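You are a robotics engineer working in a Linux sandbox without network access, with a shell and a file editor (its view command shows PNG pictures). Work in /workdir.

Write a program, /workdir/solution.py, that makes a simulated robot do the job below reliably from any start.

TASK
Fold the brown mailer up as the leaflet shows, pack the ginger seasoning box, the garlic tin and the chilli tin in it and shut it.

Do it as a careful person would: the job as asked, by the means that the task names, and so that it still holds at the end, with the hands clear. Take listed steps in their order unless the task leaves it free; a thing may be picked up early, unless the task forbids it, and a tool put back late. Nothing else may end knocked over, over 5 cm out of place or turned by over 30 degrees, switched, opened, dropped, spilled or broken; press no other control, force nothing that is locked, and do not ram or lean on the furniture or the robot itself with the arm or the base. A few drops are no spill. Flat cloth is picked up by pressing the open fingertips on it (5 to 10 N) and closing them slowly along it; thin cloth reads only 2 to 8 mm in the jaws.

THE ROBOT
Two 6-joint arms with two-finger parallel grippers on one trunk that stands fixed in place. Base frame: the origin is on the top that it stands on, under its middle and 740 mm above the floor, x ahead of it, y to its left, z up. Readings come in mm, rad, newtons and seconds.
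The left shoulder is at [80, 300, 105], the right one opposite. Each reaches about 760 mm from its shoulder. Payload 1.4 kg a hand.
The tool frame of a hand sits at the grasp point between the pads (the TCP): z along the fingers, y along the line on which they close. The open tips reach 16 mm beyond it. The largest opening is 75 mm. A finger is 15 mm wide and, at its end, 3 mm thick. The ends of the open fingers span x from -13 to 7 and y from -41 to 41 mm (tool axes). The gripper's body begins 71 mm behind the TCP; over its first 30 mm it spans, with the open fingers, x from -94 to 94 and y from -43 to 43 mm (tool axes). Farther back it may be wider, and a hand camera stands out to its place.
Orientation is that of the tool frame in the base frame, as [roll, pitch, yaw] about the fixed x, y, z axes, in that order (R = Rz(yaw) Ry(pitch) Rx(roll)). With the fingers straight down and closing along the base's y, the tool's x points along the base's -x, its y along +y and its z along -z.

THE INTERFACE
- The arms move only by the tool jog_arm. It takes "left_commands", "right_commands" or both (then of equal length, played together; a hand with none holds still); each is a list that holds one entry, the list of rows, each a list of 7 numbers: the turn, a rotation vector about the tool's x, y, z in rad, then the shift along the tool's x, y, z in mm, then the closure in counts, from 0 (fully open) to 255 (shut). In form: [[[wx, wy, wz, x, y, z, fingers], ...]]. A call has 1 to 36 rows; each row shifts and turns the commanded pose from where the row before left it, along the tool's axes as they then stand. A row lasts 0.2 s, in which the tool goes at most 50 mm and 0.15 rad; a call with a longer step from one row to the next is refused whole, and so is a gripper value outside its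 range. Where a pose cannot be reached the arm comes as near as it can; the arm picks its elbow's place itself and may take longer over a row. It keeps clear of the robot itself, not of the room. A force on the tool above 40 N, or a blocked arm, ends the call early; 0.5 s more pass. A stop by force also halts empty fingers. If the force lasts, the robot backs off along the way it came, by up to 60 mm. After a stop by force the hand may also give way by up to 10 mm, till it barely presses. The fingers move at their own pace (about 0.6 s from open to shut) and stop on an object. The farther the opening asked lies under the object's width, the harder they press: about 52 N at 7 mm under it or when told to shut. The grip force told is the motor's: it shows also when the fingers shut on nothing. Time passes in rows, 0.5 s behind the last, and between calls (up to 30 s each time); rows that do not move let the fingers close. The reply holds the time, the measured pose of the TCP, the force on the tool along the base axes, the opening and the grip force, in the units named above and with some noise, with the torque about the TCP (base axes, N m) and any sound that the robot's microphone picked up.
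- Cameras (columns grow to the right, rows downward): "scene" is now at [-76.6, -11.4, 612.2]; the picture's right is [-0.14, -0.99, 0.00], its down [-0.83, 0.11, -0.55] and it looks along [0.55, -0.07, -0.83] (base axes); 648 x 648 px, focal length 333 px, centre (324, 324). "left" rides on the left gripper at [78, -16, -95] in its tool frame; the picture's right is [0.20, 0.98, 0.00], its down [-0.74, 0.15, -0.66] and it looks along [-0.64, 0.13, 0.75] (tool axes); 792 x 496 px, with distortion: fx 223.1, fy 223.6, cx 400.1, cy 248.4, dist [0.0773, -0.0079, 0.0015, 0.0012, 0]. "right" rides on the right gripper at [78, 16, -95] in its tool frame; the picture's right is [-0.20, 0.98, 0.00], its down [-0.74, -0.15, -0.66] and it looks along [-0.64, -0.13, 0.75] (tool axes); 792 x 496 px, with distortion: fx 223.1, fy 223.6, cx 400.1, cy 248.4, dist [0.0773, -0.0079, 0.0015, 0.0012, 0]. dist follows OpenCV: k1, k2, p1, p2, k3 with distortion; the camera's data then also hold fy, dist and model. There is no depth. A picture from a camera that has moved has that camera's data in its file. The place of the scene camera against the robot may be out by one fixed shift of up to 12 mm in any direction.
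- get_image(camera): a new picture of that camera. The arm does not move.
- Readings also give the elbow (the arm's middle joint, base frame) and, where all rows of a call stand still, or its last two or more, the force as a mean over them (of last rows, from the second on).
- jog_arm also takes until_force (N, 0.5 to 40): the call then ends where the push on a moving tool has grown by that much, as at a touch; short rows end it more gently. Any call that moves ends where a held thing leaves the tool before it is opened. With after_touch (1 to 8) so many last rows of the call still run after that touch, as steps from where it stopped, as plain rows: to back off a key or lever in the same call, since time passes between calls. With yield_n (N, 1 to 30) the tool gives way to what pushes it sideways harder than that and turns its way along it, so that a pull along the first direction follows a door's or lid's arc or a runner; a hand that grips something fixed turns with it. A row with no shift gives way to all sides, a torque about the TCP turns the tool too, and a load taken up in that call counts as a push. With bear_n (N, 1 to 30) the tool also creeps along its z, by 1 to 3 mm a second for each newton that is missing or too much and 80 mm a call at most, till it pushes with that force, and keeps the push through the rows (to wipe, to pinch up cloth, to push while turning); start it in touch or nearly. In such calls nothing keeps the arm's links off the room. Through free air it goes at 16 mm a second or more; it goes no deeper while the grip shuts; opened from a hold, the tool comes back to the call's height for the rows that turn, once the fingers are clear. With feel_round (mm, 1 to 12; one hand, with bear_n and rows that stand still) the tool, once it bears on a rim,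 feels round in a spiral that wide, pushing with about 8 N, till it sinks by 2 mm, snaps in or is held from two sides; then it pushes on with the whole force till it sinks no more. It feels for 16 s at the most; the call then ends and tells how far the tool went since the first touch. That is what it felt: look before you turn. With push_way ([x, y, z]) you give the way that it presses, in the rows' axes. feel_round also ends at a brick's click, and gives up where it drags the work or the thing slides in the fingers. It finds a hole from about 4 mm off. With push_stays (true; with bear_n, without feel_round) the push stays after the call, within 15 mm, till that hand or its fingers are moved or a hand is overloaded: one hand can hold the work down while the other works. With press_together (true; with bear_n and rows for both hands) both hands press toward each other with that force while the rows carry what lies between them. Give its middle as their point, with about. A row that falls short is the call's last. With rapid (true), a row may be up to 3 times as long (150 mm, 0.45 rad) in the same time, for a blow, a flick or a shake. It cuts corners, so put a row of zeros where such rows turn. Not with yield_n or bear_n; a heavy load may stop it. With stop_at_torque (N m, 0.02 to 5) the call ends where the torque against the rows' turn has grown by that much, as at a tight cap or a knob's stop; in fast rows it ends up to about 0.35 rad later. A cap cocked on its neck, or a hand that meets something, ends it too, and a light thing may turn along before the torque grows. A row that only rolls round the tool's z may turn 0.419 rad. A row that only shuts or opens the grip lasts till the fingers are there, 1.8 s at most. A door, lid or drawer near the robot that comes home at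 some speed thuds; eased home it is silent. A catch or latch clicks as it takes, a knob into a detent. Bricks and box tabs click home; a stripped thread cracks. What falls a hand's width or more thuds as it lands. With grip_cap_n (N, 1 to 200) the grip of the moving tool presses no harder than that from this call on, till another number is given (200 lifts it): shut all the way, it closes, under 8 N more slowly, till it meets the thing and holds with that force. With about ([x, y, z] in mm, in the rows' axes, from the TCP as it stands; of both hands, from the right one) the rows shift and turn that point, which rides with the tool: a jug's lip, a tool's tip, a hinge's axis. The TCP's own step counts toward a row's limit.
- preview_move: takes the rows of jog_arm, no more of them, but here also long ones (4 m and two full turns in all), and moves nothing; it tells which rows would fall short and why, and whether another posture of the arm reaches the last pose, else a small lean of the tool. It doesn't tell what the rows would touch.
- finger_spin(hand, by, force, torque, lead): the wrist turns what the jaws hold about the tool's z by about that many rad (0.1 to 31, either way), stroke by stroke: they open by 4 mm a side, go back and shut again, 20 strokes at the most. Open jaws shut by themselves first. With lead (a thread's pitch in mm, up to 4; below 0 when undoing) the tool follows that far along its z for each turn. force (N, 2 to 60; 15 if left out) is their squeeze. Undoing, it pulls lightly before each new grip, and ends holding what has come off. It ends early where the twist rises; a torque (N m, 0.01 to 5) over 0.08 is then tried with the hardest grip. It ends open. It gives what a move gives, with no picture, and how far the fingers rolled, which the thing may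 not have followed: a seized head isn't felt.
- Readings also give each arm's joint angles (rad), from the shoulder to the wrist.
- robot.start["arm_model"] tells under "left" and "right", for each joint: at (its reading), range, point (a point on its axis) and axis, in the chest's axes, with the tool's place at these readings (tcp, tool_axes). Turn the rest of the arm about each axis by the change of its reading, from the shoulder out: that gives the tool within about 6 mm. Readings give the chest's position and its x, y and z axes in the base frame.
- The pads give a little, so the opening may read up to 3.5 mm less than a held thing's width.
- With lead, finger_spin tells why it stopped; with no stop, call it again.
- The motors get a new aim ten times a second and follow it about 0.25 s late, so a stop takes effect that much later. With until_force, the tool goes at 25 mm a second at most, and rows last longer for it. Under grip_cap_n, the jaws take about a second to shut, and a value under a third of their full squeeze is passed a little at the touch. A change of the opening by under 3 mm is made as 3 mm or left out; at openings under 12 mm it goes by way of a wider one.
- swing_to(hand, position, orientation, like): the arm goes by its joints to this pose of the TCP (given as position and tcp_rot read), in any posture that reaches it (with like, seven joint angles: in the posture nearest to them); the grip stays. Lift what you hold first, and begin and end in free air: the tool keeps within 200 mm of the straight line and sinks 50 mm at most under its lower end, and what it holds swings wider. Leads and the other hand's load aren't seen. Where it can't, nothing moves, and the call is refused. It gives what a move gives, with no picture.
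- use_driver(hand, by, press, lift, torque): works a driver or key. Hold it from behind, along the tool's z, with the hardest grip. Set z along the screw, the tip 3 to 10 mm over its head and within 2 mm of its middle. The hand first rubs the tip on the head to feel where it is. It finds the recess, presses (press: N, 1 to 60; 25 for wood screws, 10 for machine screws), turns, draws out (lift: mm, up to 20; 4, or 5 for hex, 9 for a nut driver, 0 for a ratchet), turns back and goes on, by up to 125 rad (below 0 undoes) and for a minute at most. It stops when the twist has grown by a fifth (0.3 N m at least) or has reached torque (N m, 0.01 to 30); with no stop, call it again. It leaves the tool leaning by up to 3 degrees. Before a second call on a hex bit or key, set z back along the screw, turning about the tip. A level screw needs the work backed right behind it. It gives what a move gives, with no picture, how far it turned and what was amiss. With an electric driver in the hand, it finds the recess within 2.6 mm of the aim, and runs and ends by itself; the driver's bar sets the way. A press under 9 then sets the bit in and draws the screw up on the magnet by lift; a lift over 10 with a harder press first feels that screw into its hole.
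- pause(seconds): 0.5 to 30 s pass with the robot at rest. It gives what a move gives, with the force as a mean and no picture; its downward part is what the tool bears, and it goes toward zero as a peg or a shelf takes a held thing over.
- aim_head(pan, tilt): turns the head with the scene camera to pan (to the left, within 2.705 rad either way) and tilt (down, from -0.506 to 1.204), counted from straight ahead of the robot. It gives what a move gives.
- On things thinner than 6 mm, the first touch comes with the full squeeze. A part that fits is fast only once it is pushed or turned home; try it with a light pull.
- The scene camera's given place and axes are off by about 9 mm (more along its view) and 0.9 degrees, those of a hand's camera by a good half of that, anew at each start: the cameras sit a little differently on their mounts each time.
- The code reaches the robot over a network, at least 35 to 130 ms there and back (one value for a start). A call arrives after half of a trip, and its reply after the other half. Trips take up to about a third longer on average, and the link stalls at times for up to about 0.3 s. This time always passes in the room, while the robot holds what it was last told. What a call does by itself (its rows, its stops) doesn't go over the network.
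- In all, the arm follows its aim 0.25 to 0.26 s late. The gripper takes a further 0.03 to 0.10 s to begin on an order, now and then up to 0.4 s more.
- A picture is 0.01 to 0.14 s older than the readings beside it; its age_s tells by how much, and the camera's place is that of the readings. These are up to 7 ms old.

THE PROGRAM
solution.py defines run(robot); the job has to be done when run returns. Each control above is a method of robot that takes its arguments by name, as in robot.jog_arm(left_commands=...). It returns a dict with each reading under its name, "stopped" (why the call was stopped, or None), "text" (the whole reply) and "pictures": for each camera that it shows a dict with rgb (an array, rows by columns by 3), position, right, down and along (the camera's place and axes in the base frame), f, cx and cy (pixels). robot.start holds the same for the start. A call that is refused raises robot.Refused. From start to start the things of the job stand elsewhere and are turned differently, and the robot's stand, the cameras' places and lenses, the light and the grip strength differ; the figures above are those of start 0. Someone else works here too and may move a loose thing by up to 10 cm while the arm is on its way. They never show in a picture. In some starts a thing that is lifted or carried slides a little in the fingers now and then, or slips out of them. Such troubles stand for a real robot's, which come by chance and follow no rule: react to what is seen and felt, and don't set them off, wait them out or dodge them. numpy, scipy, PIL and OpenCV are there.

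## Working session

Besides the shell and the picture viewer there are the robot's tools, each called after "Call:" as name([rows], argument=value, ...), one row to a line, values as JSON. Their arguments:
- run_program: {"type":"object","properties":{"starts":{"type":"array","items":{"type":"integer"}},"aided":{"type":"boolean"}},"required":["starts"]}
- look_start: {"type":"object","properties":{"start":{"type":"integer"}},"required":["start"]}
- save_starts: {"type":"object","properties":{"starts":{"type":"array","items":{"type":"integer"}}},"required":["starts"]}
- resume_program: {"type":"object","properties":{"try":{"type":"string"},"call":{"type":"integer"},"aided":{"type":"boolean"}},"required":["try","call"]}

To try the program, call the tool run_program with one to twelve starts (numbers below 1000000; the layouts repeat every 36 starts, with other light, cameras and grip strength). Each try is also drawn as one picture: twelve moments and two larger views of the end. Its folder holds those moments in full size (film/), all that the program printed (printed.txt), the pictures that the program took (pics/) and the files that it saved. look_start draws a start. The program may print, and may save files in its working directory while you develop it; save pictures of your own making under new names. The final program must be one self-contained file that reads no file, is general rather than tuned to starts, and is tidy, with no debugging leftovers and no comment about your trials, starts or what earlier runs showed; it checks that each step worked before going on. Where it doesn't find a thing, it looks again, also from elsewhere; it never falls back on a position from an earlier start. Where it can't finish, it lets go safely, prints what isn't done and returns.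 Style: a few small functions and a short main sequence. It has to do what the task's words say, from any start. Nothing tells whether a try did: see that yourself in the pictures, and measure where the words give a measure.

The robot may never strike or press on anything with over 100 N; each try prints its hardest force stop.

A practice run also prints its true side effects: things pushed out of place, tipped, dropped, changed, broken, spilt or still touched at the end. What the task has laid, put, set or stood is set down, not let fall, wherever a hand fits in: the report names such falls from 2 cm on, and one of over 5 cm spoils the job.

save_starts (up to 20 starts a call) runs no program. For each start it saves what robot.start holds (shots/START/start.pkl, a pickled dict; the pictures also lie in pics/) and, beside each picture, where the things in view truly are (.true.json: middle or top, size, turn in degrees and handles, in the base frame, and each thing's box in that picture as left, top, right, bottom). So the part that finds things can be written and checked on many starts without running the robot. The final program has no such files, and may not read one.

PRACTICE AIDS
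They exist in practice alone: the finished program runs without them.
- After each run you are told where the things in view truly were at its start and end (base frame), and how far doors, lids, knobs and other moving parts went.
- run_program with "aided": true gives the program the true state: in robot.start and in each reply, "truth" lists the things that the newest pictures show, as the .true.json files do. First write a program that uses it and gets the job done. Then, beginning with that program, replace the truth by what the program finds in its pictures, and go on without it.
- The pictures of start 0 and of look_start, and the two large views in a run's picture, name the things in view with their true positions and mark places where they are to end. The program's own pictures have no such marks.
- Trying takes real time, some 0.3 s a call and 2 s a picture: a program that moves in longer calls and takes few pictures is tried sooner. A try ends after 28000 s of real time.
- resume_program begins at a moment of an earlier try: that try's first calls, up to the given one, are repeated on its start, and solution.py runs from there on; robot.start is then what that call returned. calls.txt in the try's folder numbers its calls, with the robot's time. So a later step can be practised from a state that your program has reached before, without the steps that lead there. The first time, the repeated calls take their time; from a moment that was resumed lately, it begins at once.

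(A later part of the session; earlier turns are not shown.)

```bash
cd /workdir; cat src/e_rig.py
```

```text
# ---------------------------------------------------------------- moving

TIP = 16.0
OPEN, SHUT = 75.0, 0.0
DETOURS = np.array([(0, 0, 0), (0, 0, 50), (0, 50, 0), (0, 50, 50), (-40, 40, 0), (0, 0, 100), (0, 100, 0),
                    (0, 90, 90), (50, 50, 50), (-40, 90, 40)], float)


def lean(toward, degrees, camera):
    """Tool axes: fingers down with the camera on the given side, then leant to point toward a way."""
    return turn(unit(np.cross(toward, Z)), degrees) @ frame(-Z, camera)


def tip_at(point, R, opening, finger=0):
    """The goal that puts one fingertip (+1, -1: on that side of the tool's y; 0: their middle) at a point."""
    return point - R @ vec(0, finger * opening / 2, TIP), R, opening


class Rig:
    """The robot, moved in true poses."""

    def __init__(self, robot):
        self.robot = robot
        self.arms = {hand: Arm(hand, robot.start) for hand in HANDS}
        self.box = None
        self.sightings = []
        self.clicks = 0

    def take(self, reply):
        for arm in self.arms.values():
            arm.read(reply)
        self.clicks += reply['text'].count('click')
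        return reply

    def play(self, plans, hold=0, **options):
        """Runs each hand's list of (joint angles, opening). Gives why it ended early, or None."""
        done, count = 0, max(map(len, plans.values())) + hold
        while done < count:
            batch = range(done, min(done + 36, count))
            slack = {hand: [(arm.aim, arm.opening)] for hand, arm in self.arms.items() if arm.slack}
            rows = {hand + '_commands': [[self.arms[hand].row(*plan[min(i, len(plan) - 1)]) for i in batch]]
                    for hand, plan in {**slack, **plans}.items()}
            reply = self.take(self.robot.jog_arm(**rows, **options))
            stopped, done = reply['stopped'], batch.stop
            for arm in self.arms.values():
                arm.slack = bool(stopped)
                if stopped:
                    arm.told = arm.reading
            if stopped and 'left the tool' in stopped:
                row = re.search(r'row (\d+)', stopped)
                done = min(batch.start + int(row[1]) if row else done, count - 1)
            elif stopped or 'out of reach' in reply['text']:
                for hand in plans:
                    self.arms[hand].forget_aim()
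                return stopped or 'out of reach'
        return None

    def move(self, paths, pace=30, **options):
        """Takes each hand through its goals (place, axes, opening) in straight lines, pace mm to a row."""
        plans = {hand: [] for hand in paths}
        last = {hand: self.arms[hand].goal for hand in paths}
        for goals in zip(*paths.values()):
            steps = {hand: (p - last[hand][0], log(last[hand][1].T @ R), opening - last[hand][2])
                     for hand, (p, R, opening) in zip(paths, goals)}
            count = 1 + int(max(max(np.linalg.norm(shift), 330 * np.linalg.norm(spin), abs(change) / 2)
                                for shift, spin, change in steps.values()) / pace)
            for hand, (shift, spin, change) in steps.items():
                p, R, opening = last[hand]
                for s in np.arange(1, count + 1) / count:
                    q, room = self.arms[hand].joints(p + shift * s, R @ rot(spin * s))
                    if room < 0:
                        raise Failed(f'the {hand} arm cannot reach {np.round(p + shift * s)}')
                    plans[hand].append((q, opening + change * s))
            last = dict(zip(paths, goals))
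        return self.play(plans, **options)

    def route(self, hand, goal, floor, detour):
        """A plan by the joints that is shifted by a detour on its way, and how near it comes to the box."""
        arm, (p, R, opening) = self.arms[hand], goal
        p0, R0, _ = last = arm.goal
        corners, room = zip(*(arm.joints(*pose) for pose in ((p0 + detour, R0), (p + detour, R), (p, R))))
        if room[-1] < 0:
            raise Failed(f'the {hand} arm cannot reach {np.round(p)}')
        corners = [arm.aim, *corners]
        fine = [arm.pose(a + (b - a) * s) for a, b in zip(corners, corners[1:])
                for s in np.linspace(0, 1, 2 + int(60 * abs(b - a).max()))]
        for place, _ in fine:
            place[2] = max(place[2], min(floor, p[2], p0[2]))
        plan = []
        for (place, axes), (ahead, then) in zip(fine, fine[1:]):
            if np.linalg.norm(ahead - last[0]) > 36 or np.linalg.norm(log(then.T @ last[1])) > 0.115:
                plan.append((arm.joints(place, axes)[0], opening))
                last = place, axes
        plan.append((corners[-1], opening))
        card = cKDTree(self.box.cloud() if self.box else [-1000 * Z])
        gaps = [min(20, (card.query(balls[:, :3])[0] - balls[:, 3]).min())
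                for balls in (arm.balls(*step) for step in [(arm.aim, arm.opening), *plan])]
        return plan, min(gaps) - min(gaps[0], gaps[-1]) - 100 * (detour.any() and min(room) < 0.02)

    def swing(self, goals, floor=60):
        """Takes each hand to its goal round the box, with the tool no lower than floor on the way."""
        plans = {}
        for hand, goal in goals.items():
            routes = []
            for detour in DETOURS * (1, SIDE[hand], 1):
                routes.append(self.route(hand, goal, floor, detour))
                if routes[-1][1] > -2:
                    break
            plans[hand] = max(routes, key=lambda route: route[1])[0]
            self.arms[hand].trim /= 2
        return self.play(plans, hold=1)

    def reach(self, hand, goals, tolerance, pace=30):
        """Moves a hand through free air, and pushes its joints the last bit to their aim."""
        arm = self.arms[hand]
        self.move({hand: goals}, pace, hold=2)
        for _ in range(3):
            (p, R), (aim, axes, _) = arm.pose(), arm.goal
            if np.linalg.norm(p - aim + TIP * (R - axes)[:, 2]) < tolerance:
                break
            arm.trim = np.clip(arm.trim + 0.8 * (arm.aim - arm.q), -0.03, 0.03)
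            self.play({hand: [(arm.aim, arm.opening)]}, hold=1)

    def choose(self, hand, paths):
        """The first of some paths that the arm can follow without meeting the robot."""
        arm = self.arms[hand]
        for goals in paths:
            joints, room = zip(*(arm.joints(p, R) for p, R, _ in goals))
            if min(room) > 0.04:
                poses = [arm.told] + [fk(hand, q)[:2] for q in joints]
                rows = [[*map(float, log(R0.T @ R)), *map(float, R0.T @ (p - p0)), 128]
                        for (p0, R0), (p, R) in zip(poses, poses[1:])]
                if self.robot.preview_move(**{hand + '_commands': [rows]})['text'].startswith('every'):
                    return goals
        raise Failed(f'the {hand} arm finds no way to reach the place')

    def view(self, camera):
        picture = self.robot.get_image(camera=camera)['pictures'][camera]
        if camera in HANDS:
            return View(picture, *self.arms[camera].camera(), self.arms.values())
        axes = np.array([picture[k] for k in ('right', 'down', 'along')])
        return View(picture, vec(*picture['position']), axes, self.arms.values())

    def aim_head(self, point):
        self.take(self.robot.aim_head(pan=float(np.arctan2(point[1], point[0] + 100)), tilt=float(
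            np.clip(np.arctan2(610, np.hypot(point[0] + 80, point[1])), 0, 1.2))))

    def park(self, *hands):
        self.swing({hand: (vec(300, 300 * SIDE[hand], 300), lean(X, 45, -X), OPEN) for hand in hands}, 150)


# ---------------------------------------------------------------- calibrating

def survey_poses(arm, box, count):
    """Poses with widely differing wrist angles from which the hand camera sees the blank."""
    random, found = np.random.default_rng(0), []
    for _ in range(4000):
        p = box.middle + random.uniform((-90, -160, 80), (120, 160, 190))
        R = lean(heading(random.uniform(0, 360)), random.uniform(0, 48), heading(random.uniform(0, 360)))
        q, room = arm.joints(p, R)
        place, axes = arm.camera(q)
        wrist = p + R @ WRIST
        if (room > 0.2 and q[1] > -0.2 and axes[2, 2] < -0.5 and wrist[1] * SIDE[arm.hand] > -60
                and min(np.hypot(*point[:2]) for point in (p, place, wrist)) > 160
                and np.hypot(*(wrist - base_of(arm.hand))[:2]) > 170
                and np.linalg.norm(place - axes[2] * place[2] / axes[2, 2] - box.middle) < 110):
            found.append((q, (p, R, OPEN)))
    chosen = found[:1]
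    while found and len(chosen) < count:
        chosen.append(max(found, key=lambda a: min(np.linalg.norm(a[0] - b[0]) for b in chosen)))
    return [goal for _, goal in sorted(chosen, key=lambda a: a[0][5])]


def adjust(rig, box):
    """Fits both arms' errors and the blank's place to where the hand cameras found themselves."""
    places = 1 + max(sighting[0] for sighting in rig.sightings)

    def residuals(x):
        for arm, error in zip(rig.arms.values(), x[:30].reshape(2, 15)):
            arm.set_error(error)
        parts = [x[:30] / np.tile(ARM_ERROR, 2)]
        for index, hand, q, state, place, axes in rig.sightings:
            shift = x[30 + 3 * index:][:3]
            middle, R = vec(*state[:2], 0), turn(Z, shift[2])
            p, A = rig.arms[hand].camera(q)
            parts += [(middle + R @ (place - middle) + vec(*shift[:2], 0) - p) / 0.9,
                      np.degrees(log(A.T @ axes @ R.T)) / 0.3]
        return np.concatenate(parts + [x[30:] / 50])

    x = solve(residuals, np.zeros(30 + 3 * places), (100, 10, 4, 2, 2), slice(30, None))
    box.state[:3] = rig.sightings[-1][3][:3] + x[-3:]
    return np.median(abs(residuals(x)[30:]))


def calibrate(rig, box, hands, count=7):
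    """Looks at the flat blank from several poses of each hand, to learn the arms' errors and its place."""
    index = 1 + max((sighting[0] for sighting in rig.sightings), default=-1)
    for hand in hands:
        before = len(rig.sightings)
        for goal in survey_poses(rig.arms[hand], box, count):
            rig.swing({hand: goal}, 80)
            view = rig.view(hand)
            _, share, matched = fit([view], box.state, np.zeros(19), (20, 5), (30, 25, 15, 15, 8, 4, 2.5))
            if share > 0.6 and matched > 80:
                rig.sightings.append((index, hand, rig.arms[hand].q, box.state.copy(), view.place, view.axes))
        rig.park(hand)
        if len(rig.sightings) < before + count // 2:
            raise Failed(f'the {hand} camera does not see the blank well enough')
    return adjust(rig, box)
```

```bash
cd /workdir; cat src/f_skills.py
```

```text
# ---------------------------------------------------------------- handling
# At the folding place the front wall faces the robot, so v grows toward the right hand.

WALL = 63.5
SET = 28  # rows for which a fold is held, so that the card keeps it
SIGN = {'left': '-', 'right': '+'}


def backed(goal, by, way=None):
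    """The same goal, drawn back along the fingers (or shifted along a way)."""
    p, R, opening = goal
    return p + by * (-R[:, 2] if way is None else way), R, opening


def room_for(arm, goals):
    return min(arm.joints(p, R)[1] for p, R, _ in goals)


def corner(R):
    """How far the middle of a leaning fingertip lies above its lower corner."""
    return 7 * abs(R[2, 0]) * Z


def outward(box, hand, degrees=0):
    """The level way from the box to a hand's side, or turned from there toward the front."""
    a = np.radians(degrees)
    return box.way(np.sin(a), -SIDE[hand] * np.cos(a), 0)


def stand_by(rig, box, *hands):
    """Takes hands to the side, where they are clear of the box and their cameras see it."""
    goals = {}
    for hand in hands:
        out = outward(box, hand, 45)
        place = vec(max(box.middle[0] - 40, 240), SIDE[hand] * max(270 + SIDE[hand] * box.middle[1], 250), 170)
        goals[hand] = place, lean(-out, 10, out), OPEN
    rig.swing(goals, 120)


def hold(rig, hand, box, u, v, tilt, opening=SHUT, swivel=0):
    """Presses the base down with the fingertips, the hand leaning off to its own side."""
    arm, out = rig.arms[hand], outward(box, hand, swivel)
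    R, point = lean(-out, tilt, out), box.at(u, -SIDE[hand] * v, CARD)
    goal = tip_at(point + corner(R), R, opening)
    rig.swing({hand: backed(backed(goal, 60), 60, Z)})
    rig.reach(hand, [backed(goal, 50, Z), backed(goal, 5, Z)], 3)
    rig.move({hand: [goal, arm.pressing(goal, -18 * Z, point)]}, 5)
    return goal


def let_go(rig, hand, goal):
    rig.move({hand: [backed(goal, 3, Z)]}, 8)
    rig.move({hand: [backed(goal, 50, Z), backed(backed(goal, 70), 70, Z)]})


def lever(rig, hand, box, panel, along, R, lean_in):
    """One fingertip presses into the crease, the other shuts on the flap's edge, and the hand leans in."""
    arm, (_, point, flat, _) = rig.arms[hand], PANELS[panel]
    way = box.way(*flat)
    pivot = box.at(*(point - 2 * flat)[:2] + along * abs(flat[1::-1]), CARD)
    inner = -np.sign(R[:, 1] @ way)

    def on_pivot(angle, opening, up=0):
        return tip_at(pivot + corner(R) + up * Z, turn(np.cross(way, Z), angle) @ R, opening, inner)

    def pressing(angle, gap, opening):
        return *arm.pressing(on_pivot(angle, gap), -18 * Z, pivot)[:2], opening

    wide = min(WALL * np.cos(np.radians(box[panel])) + 10, OPEN)
    rig.swing({hand: on_pivot(-2, wide, 70)})
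    rig.reach(hand, [on_pivot(-2, wide, 4)], 1.5)
    rig.move({hand: [on_pivot(-2, wide), pressing(-2, wide, wide)]}, 5)
    rig.play({hand: [(arm.aim, SHUT)]}, hold=4, grip_cap_n=22)
    gap = arm.gap
    lean_in *= gap > 15
    rig.move({hand: [pressing(a, gap, SHUT) for a in np.linspace(0, lean_in, 6)[1:]]}, 20)
    arm.opening = wide = min(gap + 12, OPEN)
    rig.move({hand: [on_pivot(lean_in, wide, 3), on_pivot(lean_in / 2, OPEN, 12), on_pivot(0, OPEN, 80)]},
             grip_cap_n=200)


def fold_back(rig, box):
    """The left hand forks the overhanging lid and lifts it; then it grips it and bears the back wall down."""
    arm, inward = rig.arms['left'], box.way(0, 1, 0)

    def fork(back, lid, opening, clear=0, v=-86, push=0, press=0):
        state = box.bent({'back': back, 'lid': lid})
        up, along = state.way(0, 0, 1, 'lid'), state.way(1, 0, 0, 'lid')
        point = state.at(-146, v, -clear, 'lid')
        R = frame(inward + along * np.interp(back, (0, 100), (0, 0.5))
                  + up * np.interp(back, (0, 105, 160), (-0.36, 0, 0.45)), along)
        return arm.pressing(tip_at(point, R, opening, -np.sign(R[:, 1] @ up)), push * up - press * Z, point)

    holder = hold(rig, 'right', box, 25, 25, 45, swivel=45)
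    start = box['back']
    rig.swing({'left': backed(fork(start, 0, 70, 14, -185), 60, Z)})
    rig.move({'left': [fork(start, 0, 70, 14, -185), fork(start, 0, 70, 14)]}, 20)
    rig.move({'left': [fork(a, 5, np.interp(a, (0, 100), (70, 20)), push=a / 45)
                       for a in np.linspace(start, 105, 9)]}, 22)
    rig.move({'left': [fork(112, -12, SHUT, push=3)]}, 5, hold=4, grip_cap_n=25)
    rig.move({'left': [fork(124, -22, SHUT, push=4)]}, 10)
    rig.move({'left': [fork(124, -22, SHUT, push=2.5, press=4)]}, 10)
    let_go(rig, 'right', holder)
    stand_by(rig, box, 'right')
    rig.move({'left': [fork(back, -20, SHUT, push=1, press=press) for back, press in ((134, 6), (142, 12), (147, 24), (151, 32))]}, 8, hold=SET)
    rig.move({'left': [fork(back, lid, SHUT) for back, lid in ((140, -20), (125, -12), (105, -5), (94, 0))]}, 15)
    rig.move({'left': [fork(92, 0, 50, 25), fork(92, 0, 50, 25, -190)]}, grip_cap_n=200)


def on_front(rig, hand, box, angle, opening, press=0):
    """The goal that has the top of the front wall between the fingers, with the hand leaning off to its side."""
    state, out = box.bent({'front': angle}), outward(box, hand)
    R = frame(state.way(-1, 0, 0, 'front') - out * np.tan(np.radians(34)), out)
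    point = state.at(95, -SIDE[hand] * 52, CARD / 2, 'front')
    return rig.arms[hand].pressing(tip_at(point, R, opening), -press * Z, point)


def grip_front(rig, hand, box, angle, place):
    """Takes the mailer by its front wall, slides it to a place and presses it down with the wall at an angle."""
    goal = on_front(rig, hand, box, box['front'], 40)
    rig.swing({hand: backed(goal, 90, Z)}, 130)
    rig.reach(hand, [goal], 3)
    rig.move({hand: [on_front(rig, hand, box, box['front'], SHUT)]}, hold=3)
    box.state[:3] = place
    rig.move({hand: [on_front(rig, hand, box, box['front'], SHUT)]}, 10, hold=1)
    tilt_front(rig, hand, box, angle)


def tilt_front(rig, hand, box, angle):
    rig.move({hand: [on_front(rig, hand, box, a, SHUT, 10) for a in np.linspace(box['front'], angle, 3)]}, 8)
    box['front'] = angle


def release_front(rig, hand, box):
    goal = on_front(rig, hand, box, box['front'], 40)
    rig.move({hand: [(*goal[:2], SHUT), goal, backed(goal, 90, Z)]}, 20)


def fold_front_ear(rig, box, hand):
    """One finger leads the ear round its crease; then the jaws press it toward the wall."""
    s, out = -SIDE[hand], outward(box, hand)
    inward, down = box.way(0, 0, 1, 'front'), box.way(-1, 0, 0, 'front')

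    def path(tilt, slant):
        def at(n, e, opening):
            R = frame(down - out * np.tan(np.radians(tilt)) + inward * np.tan(np.radians(slant)), out)
            return tip_at(box.at(86, s * (95 + e), n, 'front'), R, opening, np.sign(R[:, 1] @ inward))

        return [backed(at(-26, 36, SHUT), 70, Z), at(-26, 36, SHUT), at(0, 36, SHUT), at(24, 27, 26), at(36, 2, 44),
                at(34, -24, 38), at(26, -30, 27), at(44, -26, 46), at(56, 0, 58), backed(at(56, 10, 60), 80, Z)]

    goals = rig.choose(hand, [path(tilt, slant) for slant in (0, -10, -18) for tilt in (20, 10, 30)])
    rig.swing({hand: goals[0]}, 130)
    rig.move({hand: goals[1:7]}, 12, hold=SET)
    rig.move({hand: goals[7:]}, 18)


def fold_back_ear(rig, box, hand):
    """A fingertip sweeps a back ear in and well past square."""
    arm, s, ear = rig.arms[hand], -SIDE[hand], 'back ear' + SIGN[hand]

    def path(first):
        def on_ear(angle, off=0, push=0):
            state = box.bent({ear: angle})
            out = outward(box, hand, np.interp(angle, (40, 140), (first, 40)))
            R = lean(-out, 56, np.cross(out, Z) * s)
            point = state.at(-71, s * 137, -6 - off, ear)
            return arm.pressing(tip_at(point, R, SHUT), push * state.way(0, 0, 1, ear), point)

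        start = min(box[ear], 90)
        return ([backed(on_ear(start, 18), 70), on_ear(start, 18)]
                + [on_ear(a, push=a / 90) for a in np.linspace(start, 150, 8)]
                + [on_ear(a) for a in (125, 95, 65)] + [backed(on_ear(60, 8), 70)])

    goals = rig.choose(hand, map(path, (0, 10, 20, 30)))
    rig.swing({hand: goals[0]})
    rig.move({hand: goals[1:10]}, 16, hold=SET)
    rig.move({hand: goals[10:]}, 20)


def raise_back(rig, box, hand):
    """A fingertip behind the root of a wing nudges the back wall upright."""
    def path(swivel):
        out = outward(box, hand, swivel)
        R = lean(-out, 45, np.cross(out, Z) * -SIDE[hand])

        def behind(angle, v, off):
            state = box.bent({'back': angle, 'lid': 0})
            return tip_at(state.at(-160, -SIDE[hand] * v, -6 - off, 'lid'), R, SHUT)

        start = behind(box['back'], 175, 25)
        return [backed(start, 30), behind(box['back'], 98, 25), behind(80, 98, 0), behind(97, 98, 0),
                behind(70, 98, 15), behind(70, 180, 15)]

    goals = rig.choose(hand, map(path, (0, 10, 20)))
    rig.swing({hand: goals[0]}, 130)
    rig.move({hand: goals[:4]}, 15, hold=2)
    rig.move({hand: goals[4:]}, 20)


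def roll_side(rig, box, hand):
    """A finger gets under a side flap and raises it, the jaws roll it over, and the palm presses its tabs home."""
    s, arm = -SIDE[hand], rig.arms[hand]
    out, back = outward(box, hand), box.way(-1, 0, 0)

    def at(v, h, tilt, opening=SHUT, push=(0, 0)):
        R = turn(np.cross(-out, Z), tilt) @ lean(back, np.interp(tilt, (0, 45), (20, 0)), -back)
        point = box.at(4, s * v, h)
        goal = tip_at(point + corner(R), R, opening, -np.sign(R[:, 1] @ out))
        return arm.pressing(goal, -push[0] * out - push[1] * Z, point)

    def astride(angle, radius, outer_v, outer_h, push):
        v, h = 98 - radius * np.sin(np.radians(angle)), 65 + radius * np.cos(np.radians(angle))
        return at(v, h, np.degrees(np.arctan2(h - outer_h, outer_v - v)), np.hypot(outer_v - v, h - outer_h), push)

    def jaws(u, h, slant, opening, v=95, press=0):
        R = lean(back, slant, -back)
        return arm.pressing(tip_at(box.at(u, s * v, h) + corner(R), R, opening), -press * Z, box.at(20, s * 95, 66))

    rig.swing({hand: at(250, 70, 50)})
    rig.reach(hand, [at(250, 7, 50)], 2)
    rig.move({hand: [at(212, 7, 50)]}, 12)
    rig.move({hand: [at(98 + r * np.cos(np.radians(a)), r * np.sin(np.radians(a)), 50, push=(a / 50, 0))
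                     for a, r in ((12, 100), (25, 98), (38, 97), (50, 96))]
              + [at(135, 88, 50, 44, (1, 0)), at(100, 94, 50, 50, (1, 0))]}, 15)
    rig.move({hand: [astride(25, 29, 112, 56, (2, 0)), astride(50, 30, 107, 52, (3, 2)),
                     astride(75, 32, 105, 50, (2, 3)), astride(100, 34, 104, 48, (1, 4)),
                     astride(125, 36, 104, 42, (0, 4)), astride(140, 40, 104, 36, (0, 3))]}, 8, hold=SET)
    heard = rig.clicks
    rig.move({hand: [jaws(4, 28, 20, 42, 83), jaws(4, 20, 20, 30, 89), jaws(4, 20, 20, 13)]}, 5, hold=2)
    rig.move({hand: [jaws(4, 22, 20, 17), jaws(-20, 22, 35, 17), jaws(-43, 24, 48, 17)]}, 8)
    for _ in range(3):
        rig.move({hand: [jaws(-43, 22, 48, SHUT)]}, hold=3)
        rig.move({hand: [jaws(-43, 22, 48, SHUT)]}, hold=2, grip_cap_n=9)
        rig.move({hand: [jaws(-43, 14, 48, SHUT), jaws(-43, 13, 48, SHUT, press=12)]}, 4, hold=3)
        rig.move({hand: [jaws(-43, 13, 48, 16, press=12)]}, hold=2, grip_cap_n=200)
        rig.move({hand: [jaws(-43, 24, 48, 16)]}, 8)
        if rig.clicks > heard:
            break
    rig.move({hand: [jaws(-43, 24, 48, 30), jaws(-20, 100, 40, 30)]}, 15)
    return rig.clicks > heard


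# ---------------------------------------------------------------- shutting

def fold_tuck(rig, box, hand):
    """The jaws take the tuck flap by its corner and turn it about its crease."""
    arm, s, out = rig.arms[hand], -SIDE[hand], outward(box, hand)

    def path(slant, back):
        def at(tuck, opening, lid=box['lid']):
            state = box.bent({'lid': lid, 'tuck': tuck})
            down = state.way(1, 0, 0, 'tuck')
            R = frame(-out + down * np.tan(np.radians(slant)), down)
            return tip_at(state.at(-256, s * 58, CARD / 2, 'tuck'), R, opening)

        start, lid = box['tuck'], box['lid']
        return ([backed(at(start, 50), 70), at(start, 50), at(start, SHUT)]
                + [at(a, SHUT, np.interp(a, (0, 125), (lid, back))) for a in np.linspace(start, 125, 8)[1:]]
                + [at(a, SHUT, np.interp(a, (70, 125), (lid, back))) for a in (100, 75)]
                + [at(72, 40), backed(at(72, 40), 70)])

    goals = rig.choose(hand, [path(slant, back) for slant in (30, 20, 40, 10) for back in (box['lid'], -22)])
    rig.swing({hand: goals[0]}, 150)
    rig.move({hand: goals[:3]}, 20, hold=3)
    rig.move({hand: goals[3:10]}, 22, hold=SET)
    rig.move({hand: goals[10:]}, 22)


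def fold_wing(rig, box, hand, squeeze=13):
    """One finger leads a wing round its crease; then the jaws press it toward the lid."""
    s, out = -SIDE[hand], outward(box, hand)
    inward, down = box.way(0, 0, 1, 'lid'), box.way(1, 0, 0, 'lid')

    def path(tilt):
        R = frame(-out + down * np.tan(np.radians(tilt)), down)

        def at(n, e, opening):
            return tip_at(box.at(-171, s * (87.4 + e), n, 'lid'), R, opening, np.sign(R[:, 1] @ inward))

        give = 10 * (box['wing' + SIGN[hand]] < 45)  # the lid leans forward before a flat wing turns
        return [at(-28, 90, SHUT), at(-28, 40, SHUT), at(0, 40, SHUT), at(19 + give, 37, 30), at(33 + give, 25, 50),
                at(40 + give, 5, 60), at(37 + give / 2, -18, 54), at(28, -34, 34), at(squeeze, -38, squeeze),
                at(44, -30, 48), at(64, 0, 68), at(64, 70, 68)]

    goals = rig.choose(hand, map(path, (25, 32, 40)))
    rig.swing({hand: goals[0]}, 130)
    rig.move({hand: goals[1:9]}, 12, hold=SET)
    rig.move({hand: goals[9:]}, 18)


def on_lid(box, angle, u, v, clear=0):
    """A point over the outside of the lid when that leans forward by an angle from upright."""
    return box.bent({'lid': angle + 90 - box['back']}).at(u, v, -clear, 'lid')


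def lower_lid(rig, box, hand):
    """A fingertip bears straight down on the tuck flap, which folds the lid and takes the wings into the box."""
    out, start = outward(box, hand), box['back'] + box['lid'] - 90

    def path(swivel):
        R = lean(-out, swivel, out)

        def at(angle, clear=0):
            tuck = box['tuck'] + np.interp(angle - start, (0, 15), (0, 10))
            state = box.bent({'lid': angle + 90 - box['back'], 'tuck': tuck})
            return tip_at(state.at(-262, 0, -clear, 'tuck') + corner(R) / 2, R, SHUT)

        return [backed(at(start), 20, Z), *map(at, np.linspace(start, 73, 9)), at(55), at(38), backed(at(36), 50, Z)]

    goals = rig.choose(hand, map(path, (20, 30, 40)))
    rig.swing({hand: goals[0]}, 215)
    rig.move({hand: goals[1:10]}, 10, hold=SET)
    rig.move({hand: goals[10:]}, 15)


def brace(rig, box, hand):
    """Stands the fingertips behind the back wall, so that the box cannot slide away."""
    out = outward(box, hand, -30)
    goal = tip_at(box.at(-62, 0, 35), lean(-out, 45, out), SHUT)
    away = backed(goal, 35, box.way(-1, 0, 0))
    rig.swing({hand: backed(away, 30)})
    rig.move({hand: [away, goal]}, 15, hold=1)
    return [away, backed(away, 60)]


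def tuck_in(rig, box, hand):
    """A fingertip turns the tuck flap inward and draws it down behind the front wall."""
    arm, out = rig.arms[hand], outward(box, hand)
    start = min(box['back'] + box['lid'] - 90, 48)

    def path(swivel):
        R = frame(box.way(-0.1, 0, -1) - out * np.tan(np.radians(swivel)), out)

        def at(angle, tuck, clear=0, push=0):
            state = box.bent({'lid': angle + 90 - box['back'], 'tuck': tuck})
            point = state.at(-268, 0, -clear, 'tuck')
            goal = tip_at(point + corner(R) / 2, R, OPEN, np.sign(R[:, 1] @ box.way(1, 0, 0)))
            return arm.pressing(goal, push * state.way(0, 0, 1, 'tuck'), point)

        first = at(box['back'] + box['lid'] - 90, box['tuck'], 8)
        turning = [at(start, tuck, push=(tuck - 50) / 25) for tuck in np.linspace(box['tuck'], 120, 5)]
        return [backed(first, 40, Z), first, *turning, at(56, 120, push=3), at(65, 114, push=3),
                at(66, 100), at(64, 90, 8), backed(at(64, 90, 8), 70, Z)]

    goals = rig.choose(hand, map(path, (20, 30, 10)))
    rig.swing({hand: goals[0]}, 180)
    rig.reach(hand, goals[1:2], 1.5)
    rig.move({hand: goals[2:9]}, 8, hold=1)
    rig.move({hand: goals[9:]}, 12)


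def press_lid(rig, box, hand):
    """A fingertip presses the lid home."""
    arm, out = rig.arms[hand], outward(box, hand)
    R, start = lean(-out, 20, out), box['back'] + box['lid'] - 90

    def at(angle, clear=0, press=0):
        point = on_lid(box, angle, -212, 0, clear)
        return arm.pressing(tip_at(point + corner(R), R, SHUT), -press * Z, point)

    rig.swing({hand: at(start, 40)}, 150)
    rig.move({hand: [at(a, press=2) for a in np.linspace(start, 88, 4)] + [at(93, press=8)]}, 8, hold=2 * SET)
    rig.move({hand: [at(85), at(85, 60)]}, 12)


# ---------------------------------------------------------------- packing

BOARD_TOP, THING_TOP = 8.0, 25.0
# Each of the goods: its width in the jaws, its place along the box, and its hand's lean and camera side there.
GOODS = {'ginger': (48, 0, 22, 0), 'garlic': (50, 52, 15, -90), 'chilli': (50, -52, 15, -90)}


def grasp_at(point, camera, tilt, opening):
    """The goal that has the fingertips low on the sides of a thing that stands on a point."""
    R = lean(-heading(camera), tilt, heading(camera))
    return tip_at(point + 4 * Z + corner(R) + 4 * heading(camera), R, opening)


def pick(rig, name, locate):
    """The left hand looks at one of the goods from close by, and lifts it."""
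    arm, (width, _, tilt, _) = rig.arms['left'], GOODS[name]

    def path(point, yaw):
        home = np.degrees(np.arctan2(*(base_of('left') - point)[1::-1]))
        sides = (yaw, yaw + 180) if name == 'ginger' else home + vec(0, 40, -40, 80, -80, 110, -110)
        goals = [grasp_at(point, side, tilt, OPEN) for side in sorted(sides, key=lambda a: -np.cos(np.radians(a - home)))]
        return rig.choose('left', [[backed(goal, 70, Z), backed(goal, 22, Z), goal] for goal in goals])

    rig.swing({'left': path(*locate('scene'))[0]})
    goals = path(*locate('left'))
    rig.swing({'left': goals[0]})
    rig.reach('left', goals[1:2], 1.5)
    rig.reach('left', goals[2:], 2, 12)
    rig.play({'left': [(arm.aim, SHUT)]}, hold=5, grip_cap_n=25)
    rig.move({'left': [backed(arm.goal, 28, Z)]}, 12)
    return abs(arm.gap - width) < 6


def put(rig, box, name):
    """The left hand sets what it holds down in its place in the box."""
    arm, (width, v, tilt, side) = rig.arms['left'], GOODS[name]
    goal = grasp_at(box.at(0, v, CARD), box.state[2] + side, tilt, SHUT)
    beside = backed(goal, 175 + v, outward(box, 'left'))
    rig.swing({'left': backed(beside, 35, Z)}, 50)
    rig.move({'left': [backed(beside, 78, Z), backed(goal, 78, Z)]}, 25)
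    rig.reach('left', [backed(goal, 55, Z)], 2, 15)
    rig.move({'left': [goal]}, 10, hold=1)
    held = abs(arm.gap - width) < 6
    rig.move({'left': [(*goal[:2], width + 7)]}, hold=2, grip_cap_n=200)
    rig.move({'left': [backed(arm.goal, 30, Z), backed(arm.goal, 85, Z)]}, 15)
    return held
```

```bash
cd /workdir; cat spy.py; cat tools/dry.py; cat tools/v.py tools/l2.sh tools/lg.sh tools/build.py
```

```text
"""Development harness: logs every call, keeps pictures with their arm states, checkpoints."""
import os, sys, pickle, time, traceback, copy
import lib
from lib import *
np.set_printoptions(precision=1,suppress=True,linewidth=220)
import re
_m=re.search(r'start(\d+)',os.getcwd()); START=int(_m.group(1)) if _m else -1
def I(v): return '('+','.join(str(int(round(x))) for x in v)+')'
TN={'front wall':'front','back wall':'back','lid':'lid','tuck flap':'tuck'}
for s,n in(('right','+'),('left','-')):
    TN.update({s+' front ear':'front ear'+n,s+' back ear':'back ear'+n,s+' outer wall':'outer'+n,s+' wall top':'top'+n,s+' inner wall':'inner'+n,s+' lid wing':'wing'+n,s+' wing':'wing'+n})
SH={n:(''.join(w[0] for w in n.rstrip('+-').split()) if 'ear' in n else n.rstrip('+-')[:2])+(n[-1] if n[-1] in '+-' else '') for n in NAMES}
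class Spy:
    def __init__(s,robot):
        s.robot=robot; s.start=robot.start; s.Refused=robot.Refused; s.n=0; s.truth={}; s.fresh=set(); s.raw=open('raw.pkl','ab'); s.rig=None; s.clock=0; s.f=open('log.txt','a'); s.note(s.start); s.t0=time.time()
    def note(s,r):
        if r.get('truth') is not None:
            s.fresh={TN.get(t['name'].replace('brown mailer ','')) for t in r['truth']}
            for t in r['truth']: s.truth[t['name'].replace('brown mailer ','')]=t
        s.clock=r.get('clock',s.clock)
    def __getattr__(s,name):
        def call(**k):
            r=getattr(s.robot,name)(**k); s.n+=1; s.note(r)
            pickle.dump((s.n,name,k,{a:b for a,b in r.items() if a!='pictures'},{h:(a.told,a.aim) for h,a in s.rig.arms.items()} if s.rig else None),s.raw); s.raw.flush()
            extra=[l[:150] for l in r['text'].split('\n') if l and not l.startswith(('clock','left_','right_','chest','head pan')) and 'joints allow' not in l and 'stops so far' not in l and 'as much as was asked' not in l and 'picture' not in l.lower()[:40] and not l.startswith('stopped in')]
            if extra and name!='get_image' and not r['text'].startswith('every'): s.log('   TEXT',extra)
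            return r
        return call
    def log(s,*a): print(*a,file=s.f,flush=True)
    def true_state(s):
        b=s.truth.get('brown mailer'); st=np.zeros(19)
        if b: st[:3]=*b['centre'][:2],b['yaw']-90
        for n,t in s.truth.items():
            if n in TN and 'now' in t: st[2+NAMES.index(TN[n])]=t['now']
        return st
    def ang(s):
        b=s.truth.get('brown mailer')
        if not b: return ''
        return f"T{I(b['centre'])}{(b['yaw']-90)%360:.0f}"+(f" t{b['tilt']}" if b['tilt'] else '')+' '+show(s.true_state(),s.fresh)
def show(st,fresh=NAMES): return ' '.join(f"{SH[n]}{'=' if n in fresh else '?'}{a:.0f}" for n,a in zip(NAMES[1:],st[3:]) if abs(a)>1.4)
class DRig(Rig):
    tag=''; loud=True
    def play(s,plans,**k):
        goal={h:s.arms[h].pose(p[-1][0])[0] for h,p in plans.items()}
        r=Rig.play(s,plans,**k)
        if s.loud or r:
            o=f"#{s.robot.n} {s.tag}"
            for h in plans:
                a=s.arms[h]; p,R=a.pose(); o+=f" {h[0].upper()}{I(p+R[:,2]*TIP)} e{I(p-goal[h])} F{I(a.force)} g{a.gap:.0f}"
            s.robot.log(o,'STOP '+r[:60] if r else '','|',s.robot.ang())
        return r
    def view(s,camera):
        v=Rig.view(s,camera); os.makedirs('v',exist_ok=True)
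        w=copy.copy(v); w.light=w.brown=None; w.rgb=cv2.imencode('.png',v.rgb)[1]; w.hidden=cv2.imencode('.png',v.hidden)[1]
        w.truth=s.robot.true_state(); w.all=dict(s.robot.truth); w.camera=camera; w.tag=s.tag; w.arms=copy.deepcopy(s.arms); w.box=copy.deepcopy(getattr(s,'box',None))
        pickle.dump(w,open(f'v/{s.robot.n:04d}.pkl','wb'))
        return v
    def say(s,*a): s.robot.log(f'#{s.robot.n} t={s.robot.clock:.0f}',*a,'|',s.robot.ang())
    def mark(s,name):
        d={k:v for k,v in s.__dict__.items() if k not in('robot','move')}
        pickle.dump((d,s.robot.n,s.robot.truth),open(f'mark_{name}.pkl','wb')); s.say('MARK',name)
def load_view(f):
    w=pickle.load(open(f,'rb')); hid=cv2.imdecode(w.hidden,0)
    v=View(dict(rgb=cv2.imdecode(w.rgb,1),f=w.f[0],fy=w.f[1],cx=w.centre[0],cy=w.centre[1],dist=w.lens),w.place,w.axes,w.arms.values())
    for k in('truth','all','camera','tag','arms','box'): setattr(v,k,getattr(w,k))
    return v
def begin(robot,mark=None):
    spy=Spy(robot)
    if mark:
        d,n,truth=pickle.load(open(mark,'rb')); rig=DRig.__new__(DRig); rig.__dict__.update(d); rig.robot=spy; spy.n=n; spy.truth={**truth,**spy.truth}
    else: rig=DRig(spy)
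    spy.rig=rig
    return rig
def guarded(f):
    def run(robot):
        try: f(robot)
        except Exception: print(traceback.format_exc()[-700:])
    return run
def draw(view,state,k=1,mask=.0):
    im=(view.rgb*(1-mask*view.hidden[...,None])).astype(np.uint8); im=cv2.resize(im,None,fx=k,fy=k,interpolation=cv2.INTER_CUBIC)
    if state is not None:
        _,_,px,_,oc=outline(view,state)
        for p,o in zip(px,oc): cv2.circle(im,tuple(np.int32(((p+.5)*k-.5)*16).tolist()),14,(0,80,255) if o else (255,0,0),-1,cv2.LINE_AA,4)
    return im
def resume(robot,mark):
    rig=begin(robot,mark)
    for a in rig.arms.values():
        if not hasattr(a,'trim'): a.trim=np.zeros(6)
        if not hasattr(a,'slack'): a.slack=False
    rig.clicks=0
    if not hasattr(rig,'off'):
        rig.off=rig.box.state[:3]-rig.robot.true_state()[:3]; rig.off[2]=(rig.off[2]+180)%360-180
        if getattr(lib,'DRY',0): rig.off*=0
    if getattr(lib,'DRY',0):
        for h,a in rig.arms.items(): robot.P[h]=[*a.told,a.opening]
    return rig
def sync(rig,box,cam='scene'):
    if cam: rig.view(cam)
    if getattr(lib,'DRY',0): return True
    box.state[:]=rig.robot.true_state(); box.state[:3]+=rig.off; box.state[2]%=360
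    return True
def stepwise(rig,pics=()):
    mv=DRig.move; n=[0]
    def move(paths,pace=30,**k):
        (h,gs),=paths.items()
        for x in gs:
            r=mv(rig,{h:[x]},pace,**k); n[0]+=1
            if n[0] in pics: rig.view('scene')
        return r
    rig.move=move
"""ideal robot, vision stubbed: catches joint limits and crashes before a real run"""
import sys,os,pickle,json,glob,shutil
sys.path.insert(0,'/workdir')
S=int(sys.argv[1]); d=f'/tmp/dry_start{S}'; shutil.rmtree(d,ignore_errors=True); os.makedirs(d); os.chdir(d)
import lib
from lib import *
sys.path.insert(0,'/workdir/sim'); import selfcol
class Fake:
    class Refused(Exception): pass
    def __init__(s):
        s.start=pickle.load(open(f'/workdir/shots/{S%36}/start.pkl','rb')); T={}
        for f in glob.glob(f'/workdir/shots/{S%36}/pics/*.true.json'):
            t=json.load(open(f))
            for x in (t if isinstance(t,list) else t['things']): T[x['name']]=x
        s.start['truth']=list(T.values()); s.t=0
        s.P={h:[np.array(s.start[h+'_position']),Rotation.from_euler('xyz',s.start[h+'_tcp_rot']).as_matrix(),75] for h in HANDS}
    def out(s,stopped=None):
        r=dict(s.start,text='',stopped=stopped,clock=s.t)
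        for h,(p,R,g) in s.P.items():
            r[h+'_position']=list(p); r[h+'_tcp_rot']=list(Rotation.from_matrix(R).as_euler('xyz')); r[h+'_finger_gap']=g
        return r
    def jog_arm(s,**k):
        s.t+=0.6
        for h in HANDS:
            rows=k.get(h+'_commands',[[]])[0]
            for row in rows:
                assert np.linalg.norm(row[:3])<0.15 and np.linalg.norm(row[3:6])<50,('long row',row)
                s.t+=0.2/len([x for x in k if 'commands' in x])
                p,R,g=s.P[h]; p=p+R@row[3:6]; R=R@rot(row[:3]); g=75*(1-row[6]/255); s.P[h]=[p,R,g]
        return s.out()
    def swing_to(s,hand,position,orientation,**k):
        s.P[hand][:2]=np.array(position),Rotation.from_euler('xyz',orientation).as_matrix(); s.t+=2
        return s.out()
    def preview_move(s,**k): return selfcol.preview(s.P,k)
    def __getattr__(s,n): return lambda **k:s.out()
_fit=lib.fit
def fit(views,state,spread,cs,reaches):
    if views[0].rgb.shape[0]==648 and spread[0]==60: return _fit(views,state,spread,cs,reaches)
    return state,1.0,300
lib.fit=fit
lib.DRY=True
import spy
_r=spy.Spy.true_state
import solution
f=Fake(); solution.run(f); print('dry time',round(f.t))
"""v.py [-c x0 y0 x1 y1] [-k scale] [-n cols] [-o t|b|n overlay] run_start:call ..."""
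import sys,os,glob; sys.path.insert(0,'/workdir'); os.makedirs('/tmp/x',exist_ok=True); os.chdir('/tmp/x')
from spy import *
from PIL import Image
a=sys.argv[1:]; crop=None; k=1; cols=2; ov='n'; ims=[]; gamma=1
while a:
    x=a.pop(0)
    if x=='-c': crop=[int(a.pop(0)) for _ in range(4)]
    elif x=='-k': k=float(a.pop(0))
    elif x=='-n': cols=int(a.pop(0))
    elif x=='-o': ov=a.pop(0)
    elif x=='-g': gamma=float(a.pop(0))
    else:
        r,cs=x.split(':'); n,s=r.split('_'); d=glob.glob(f'/workdir/runs/{int(n):03d}_start{s}')+glob.glob(f'/workdir/runs/{int(n):03d}_start{s}_*')
        for c in cs.split(','):
            v=load_view(f'{d[0]}/v/{int(c):04d}.pkl'); v.rgb=(255*(v.rgb/255)**gamma).astype(np.uint8); st={'n':None,'t':v.truth,'b':v.box.state if v.box else None}[ov]
            if ov=='t' and v.box: st=np.r_[v.box.state[:3],st[3:]]
            im=draw(v,st,k)
            if ov!='n':
                for arm in v.arms.values():
                    p,R=arm.pose()
                    for sg in(1,-1):
                        for xx in(7,-7):
                            m=(v.project(p+R@vec(xx,sg*arm.gap/2,16))+.5)*k-.5
                            if abs(m).max()<3000: cv2.circle(im,tuple(m.round().astype(int).tolist()),2,(0,255,0) if xx>0 else (0,255,255),-1)
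            if crop: im=im[int(crop[1]*k):int(crop[3]*k),int(crop[0]*k):int(crop[2]*k)]
            im=np.ascontiguousarray(im); cv2.putText(im,f'{s}:{c}',(4,16),0,.55,(255,255,0),1); ims.append(im)
H=max(i.shape[0] for i in ims); W=max(i.shape[1] for i in ims); ims=[np.pad(i,((0,H-i.shape[0]),(0,W-i.shape[1]),(0,0))) for i in ims]
while len(ims)%cols: ims.append(ims[0]*0)
Image.fromarray(np.vstack([np.hstack(ims[i:i+cols]) for i in range(0,len(ims),cols)])).save('/workdir/out/a.png')
#!/bin/bash
sed 's/ fe[+-][=?][-0-9]*//g; s/ be[+-][=?][-0-9]*//g; s/ \(ou\|to\|in\)[+-][=?]\(8[7-9]\|9[0-2]\)\b//g; s/ fr[=?]\(8[89]\|90\)//; s/ ba[=?]\(8[89]\|90\)//' /workdir/runs/$(printf %03d $((10#$1)))_start${2:-*}/log.txt | cut -c1-180
#!/bin/bash
# lg.sh RUN [from line] [drop regex]
cut -c1-260 /workdir/runs/$(printf %03d $((10#$1)))_start${4:-*}/log.txt | sed -E "s/ (${3:-wi})[+-]?[=?][-0-9]*//g" | awk "NR>=${2:-1}" | cut -c1-190
import glob
open('/workdir/lib.py','w').write(''.join(open(f).read() for f in sorted(glob.glob('/workdir/src/*.py'))))
```

```bash
cd /workdir; for r in 018_start20 021_start20 042_start20 045_start20; do echo "=== $r"; cat runs/$r/solution.py; done
```

```text
=== 018_start20
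import sys; sys.path.insert(0,'/workdir')
from spy import *
def look(rig,box,hand):
    v=rig.view(hand); box.state[3:]=rig.robot.true_state()[3:]
    if getattr(lib,'DRY',0): box['front']=45
    sp=np.zeros(19); sp[:3]=20,20,8; sp[3]=3
    st,sh,n=fit([v],box.state,sp,(1,0.3),(25,15,10,5,2.5)); box.state=st; rig.say('look',st[:4],round(sh,2),n)
@guarded
def run(robot):
    rig=begin(robot); box=rig.box=find_blank(rig.view('scene'))
    rig.loud=False; rig.park(*HANDS); h='left'
    r=calibrate(rig,box,[h]); rig.say('cal',round(r,2),box.state[:3],rig.arms[h].error)
    def geo(v=None):
        if v is None: v=min((-45,45),key=lambda v:box.at(56.5,v,3)[0])
        return box.at(56.5,v,3),box.way(1,0,0),63.5*np.cos(np.radians(box['front']))
    for i in range(6):
        if box['front']>43: break
        rig.tag='lever'; rig.loud=i>1; lever_up(rig,h,*geo()); look(rig,box,h)
    rig.mark('levered'); rig.tag='carry'; rig.loud=True
    X0={20:255,23:215}[START%36]
    for i in range(3):
        carry(rig,h,box,vec(X0,0,180),v=-30); look(rig,box,h)
        if abs(box.state[2]-180)<8: break
    rig.loud=False
    rig.park(h); rig.aim_head(box.middle); rig.view('scene')
    r=calibrate(rig,box,HANDS,5); rig.say('cal',round(r,2),box.state[:3],rig.arms[h].error,rig.arms['right'].error); rig.mark('placed')
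    rig.loud=True; rig.tag='press'
    press_over(rig,h,*geo(-45),{20:160,23:182}[START%36]); look(rig,box,h); rig.park(h); rig.view('scene'); rig.mark('front')
    rig.tag='hold'; hold_down(rig,h,box.at(-20,-60,3),lean(-Y,40,Y))
    o='right'; rig.tag='lid down'; R=lean(Y,20,-Y)
    hinge=box.at(-119.5,30,3); arc=lambda a: tip_at(hinge+70*vec(np.cos(np.radians(a)),0,np.sin(np.radians(a))),R,SHUT)
    rig.swing({o:backed(arc(0),70,Z)})
    for a in (-15,-30,-45):
        if rig.move({o:[arc(a)]},6,until_force=15): break
    rig.view('scene'); let_go(rig,o,120); rig.view('scene'); rig.say('lid after')
    rig.tag='front back'; hinge=box.at(56.5,55,1.5); R=lean(Y,20,-Y)
    arc=lambda a: tip_at(hinge+turn(Y,a)@vec(-48,0,5),R,SHUT)
    for low in (40,20,3):
        rig.swing({o:backed(arc(115),70,Z)}); rig.move({o:[arc(a) for a in np.linspace(115,low,8)]},12); rig.say('F',I(rig.take(rig.robot.pause(seconds=1))['right_wrist_force']))
        rig.move({o:[arc(a) for a in np.linspace(low,115,6)]+[backed(arc(115),70,Z)]},25)
    let_go(rig,h); rig.view('scene'); rig.mark('end')
=== 021_start20
import sys; sys.path.insert(0,'/workdir')
from spy import *
@guarded
def run(robot):
    rig=resume(robot,f'/workdir/runs/018_start{START}/mark_placed.pkl'); box=rig.box; rig.loud=True
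    rig.say('off',rig.off); sync(rig,box)
    for h in HANDS:
        rig.tag='lever'; n='inner'+SIGN[h]
        for i in range(3):
            lever(rig,h,box,n,0,frame(-Z,box.way(1,0,0)),22); stand_by(rig,box,h); sync(rig,box); rig.say(n)
            if box[n]>12 or getattr(lib,'DRY',0): break
    rig.mark('levered'); rig.view('left'); rig.view('right')
    rig.tag='back'; fold_back(rig,box); stand_by(rig,box,'left'); sync(rig,box); rig.mark('back'); rig.view('left'); rig.view('right')
    if getattr(lib,'DRY',0): box['back']=70
    rig.tag='front'; fold_front(rig,box); stand_by(rig,box,*HANDS); sync(rig,box); rig.mark('front'); rig.view('left'); rig.view('right')
    for h in HANDS:
        rig.tag='hold'; g=hold(rig,OTHER[h],box,0,30,35)
        for w in('front','back'):
            sync(rig,box); rig.tag=w+' ear'; fold_ear(rig,box,h,w)
        rig.tag='letgo'; let_go(rig,OTHER[h],g); stand_by(rig,box,*HANDS); sync(rig,box)
    rig.mark('ears'); rig.view('left'); rig.view('right')
    rig.tag='hold'; g=hold(rig,'left',box,0,40,35); sync(rig,box); rig.mark('held'); rig.tag='roll'; roll_side(rig,box,'right'); sync(rig,box); rig.say('end')
=== 042_start20
import sys; sys.path.insert(0,'/workdir')
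from spy import *
@guarded
def run(robot):
    rig=resume(robot,f'/workdir/runs/021_start20/mark_levered.pkl'); box=rig.box; sync(rig,box)
    def step(tag,f,*a):
        rig.tag=tag; r=f(rig,box,*a); return r
    def see(h,n=None): stand_by(rig,box,h); sync(rig,box,h); sync(rig,box); n and rig.mark(n)
    stand_by(rig,box,*HANDS)
    step('back',fold_back); see('left'); see('right','back')
    for h in ('right','left'):
        o=OTHER[h]; rig.tag='grip'; grip_front(rig,o,box,78); sync(rig,box)
        step('fe',fold_front_ear,h); see(h); step('be',fold_back_ear,h); see(h,'ears'+h)
        if h=='right': release_front(rig,o,box); see(o)
    for h in ('left','right'):
        o=OTHER[h]
        if h=='right': rig.tag='grip'; grip_front(rig,o,box,89); sync(rig,box)
        else: step('raise',raise_back,h); see(h); tilt_front(rig,o,box,89); sync(rig,box)
        rig.mark('ready'+h)
        step('roll',roll_side,h); sync(rig,box); rig.view(h); rig.mark('rolled'+h); step('seat',seat_side,h); see(h)
        release_front(rig,o,box); see(o,'seated'+h)
=== 045_start20
import sys; sys.path.insert(0,'/workdir')
from spy import *
@guarded
def run(robot):
    rig=resume(robot,f'/workdir/runs/043_start20/mark_rolled.pkl'); box=rig.box; sync(rig,box)
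    def step(tag,f,*a):
        rig.tag=tag; r=f(rig,box,*a); return r
    def see(h,n=None): stand_by(rig,box,h); sync(rig,box,h); sync(rig,box); n and rig.mark(n)
    box['front']=89; rig.tag='rel'; release_front(rig,'right',box); see('right')
    rig.tag='grip'; grip_front(rig,'left',box,89,(280,0,180)); sync(rig,box)
    ok=step('roll',roll_side,'right'); see('right'); rig.say('clicks',rig.clicks)
    if not ok and not getattr(lib,'DRY',0): return
    release_front(rig,'left',box); see('left','latched')
    for name in GOODS:
        def locate(cam):
            if cam=='scene': rig.aim_head(vec(248,478,0))
            rig.view(cam)
            if getattr(lib,'DRY',0): return {'ginger':vec(297,403,8),'garlic':vec(248,478,8),'chilli':vec(199,553,8)}[name],33
            t=[v for k,v in rig.robot.truth.items() if name in k][0]
            return vec(*t['centre'][:2],8),t['yaw']
        rig.tag='pick'; ok=pick(rig,name,locate); rig.aim_head(box.middle); rig.tag='put'; held=put(rig,box,name); rig.view('left'); see('left')
        rig.say(name,ok,held,[(v['centre'],v['yaw'],v['tilt']) for k,v in rig.robot.truth.items() if name in k])
    rig.mark('packed')
    for h in ('left','right'):
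        o=OTHER[h]; rig.tag='grip'; grip_front(rig,o,box,89,(275,-10*SIDE[h],180)); sync(rig,box)
        if h=='left': step('tuck',fold_tuck,h); see(h)
        for i in range(2):
            step('wing',fold_wing,h); see(h)
            if box['wing'+SIGN[h]]>92: break
        release_front(rig,o,box); see(o,'wing'+h)
    step('lower',lower_lid,'left'); see('left','lowered')
    if box['lid']<30 and not getattr(lib,'DRY',0): return
    if getattr(lib,'DRY',0): box['lid']=42; box['tuck']=58
    back=step('brace',brace,'right'); sync(rig,box); stepwise(rig); step('tuckin',tuck_in,'left'); del rig.move; see('left','tucked')
    rig.move({'right':back}); see('right')
    step('press',press_lid,'left'); see('left','shut'); rig.robot.pause(seconds=10); sync(rig,box); rig.say('end')
```

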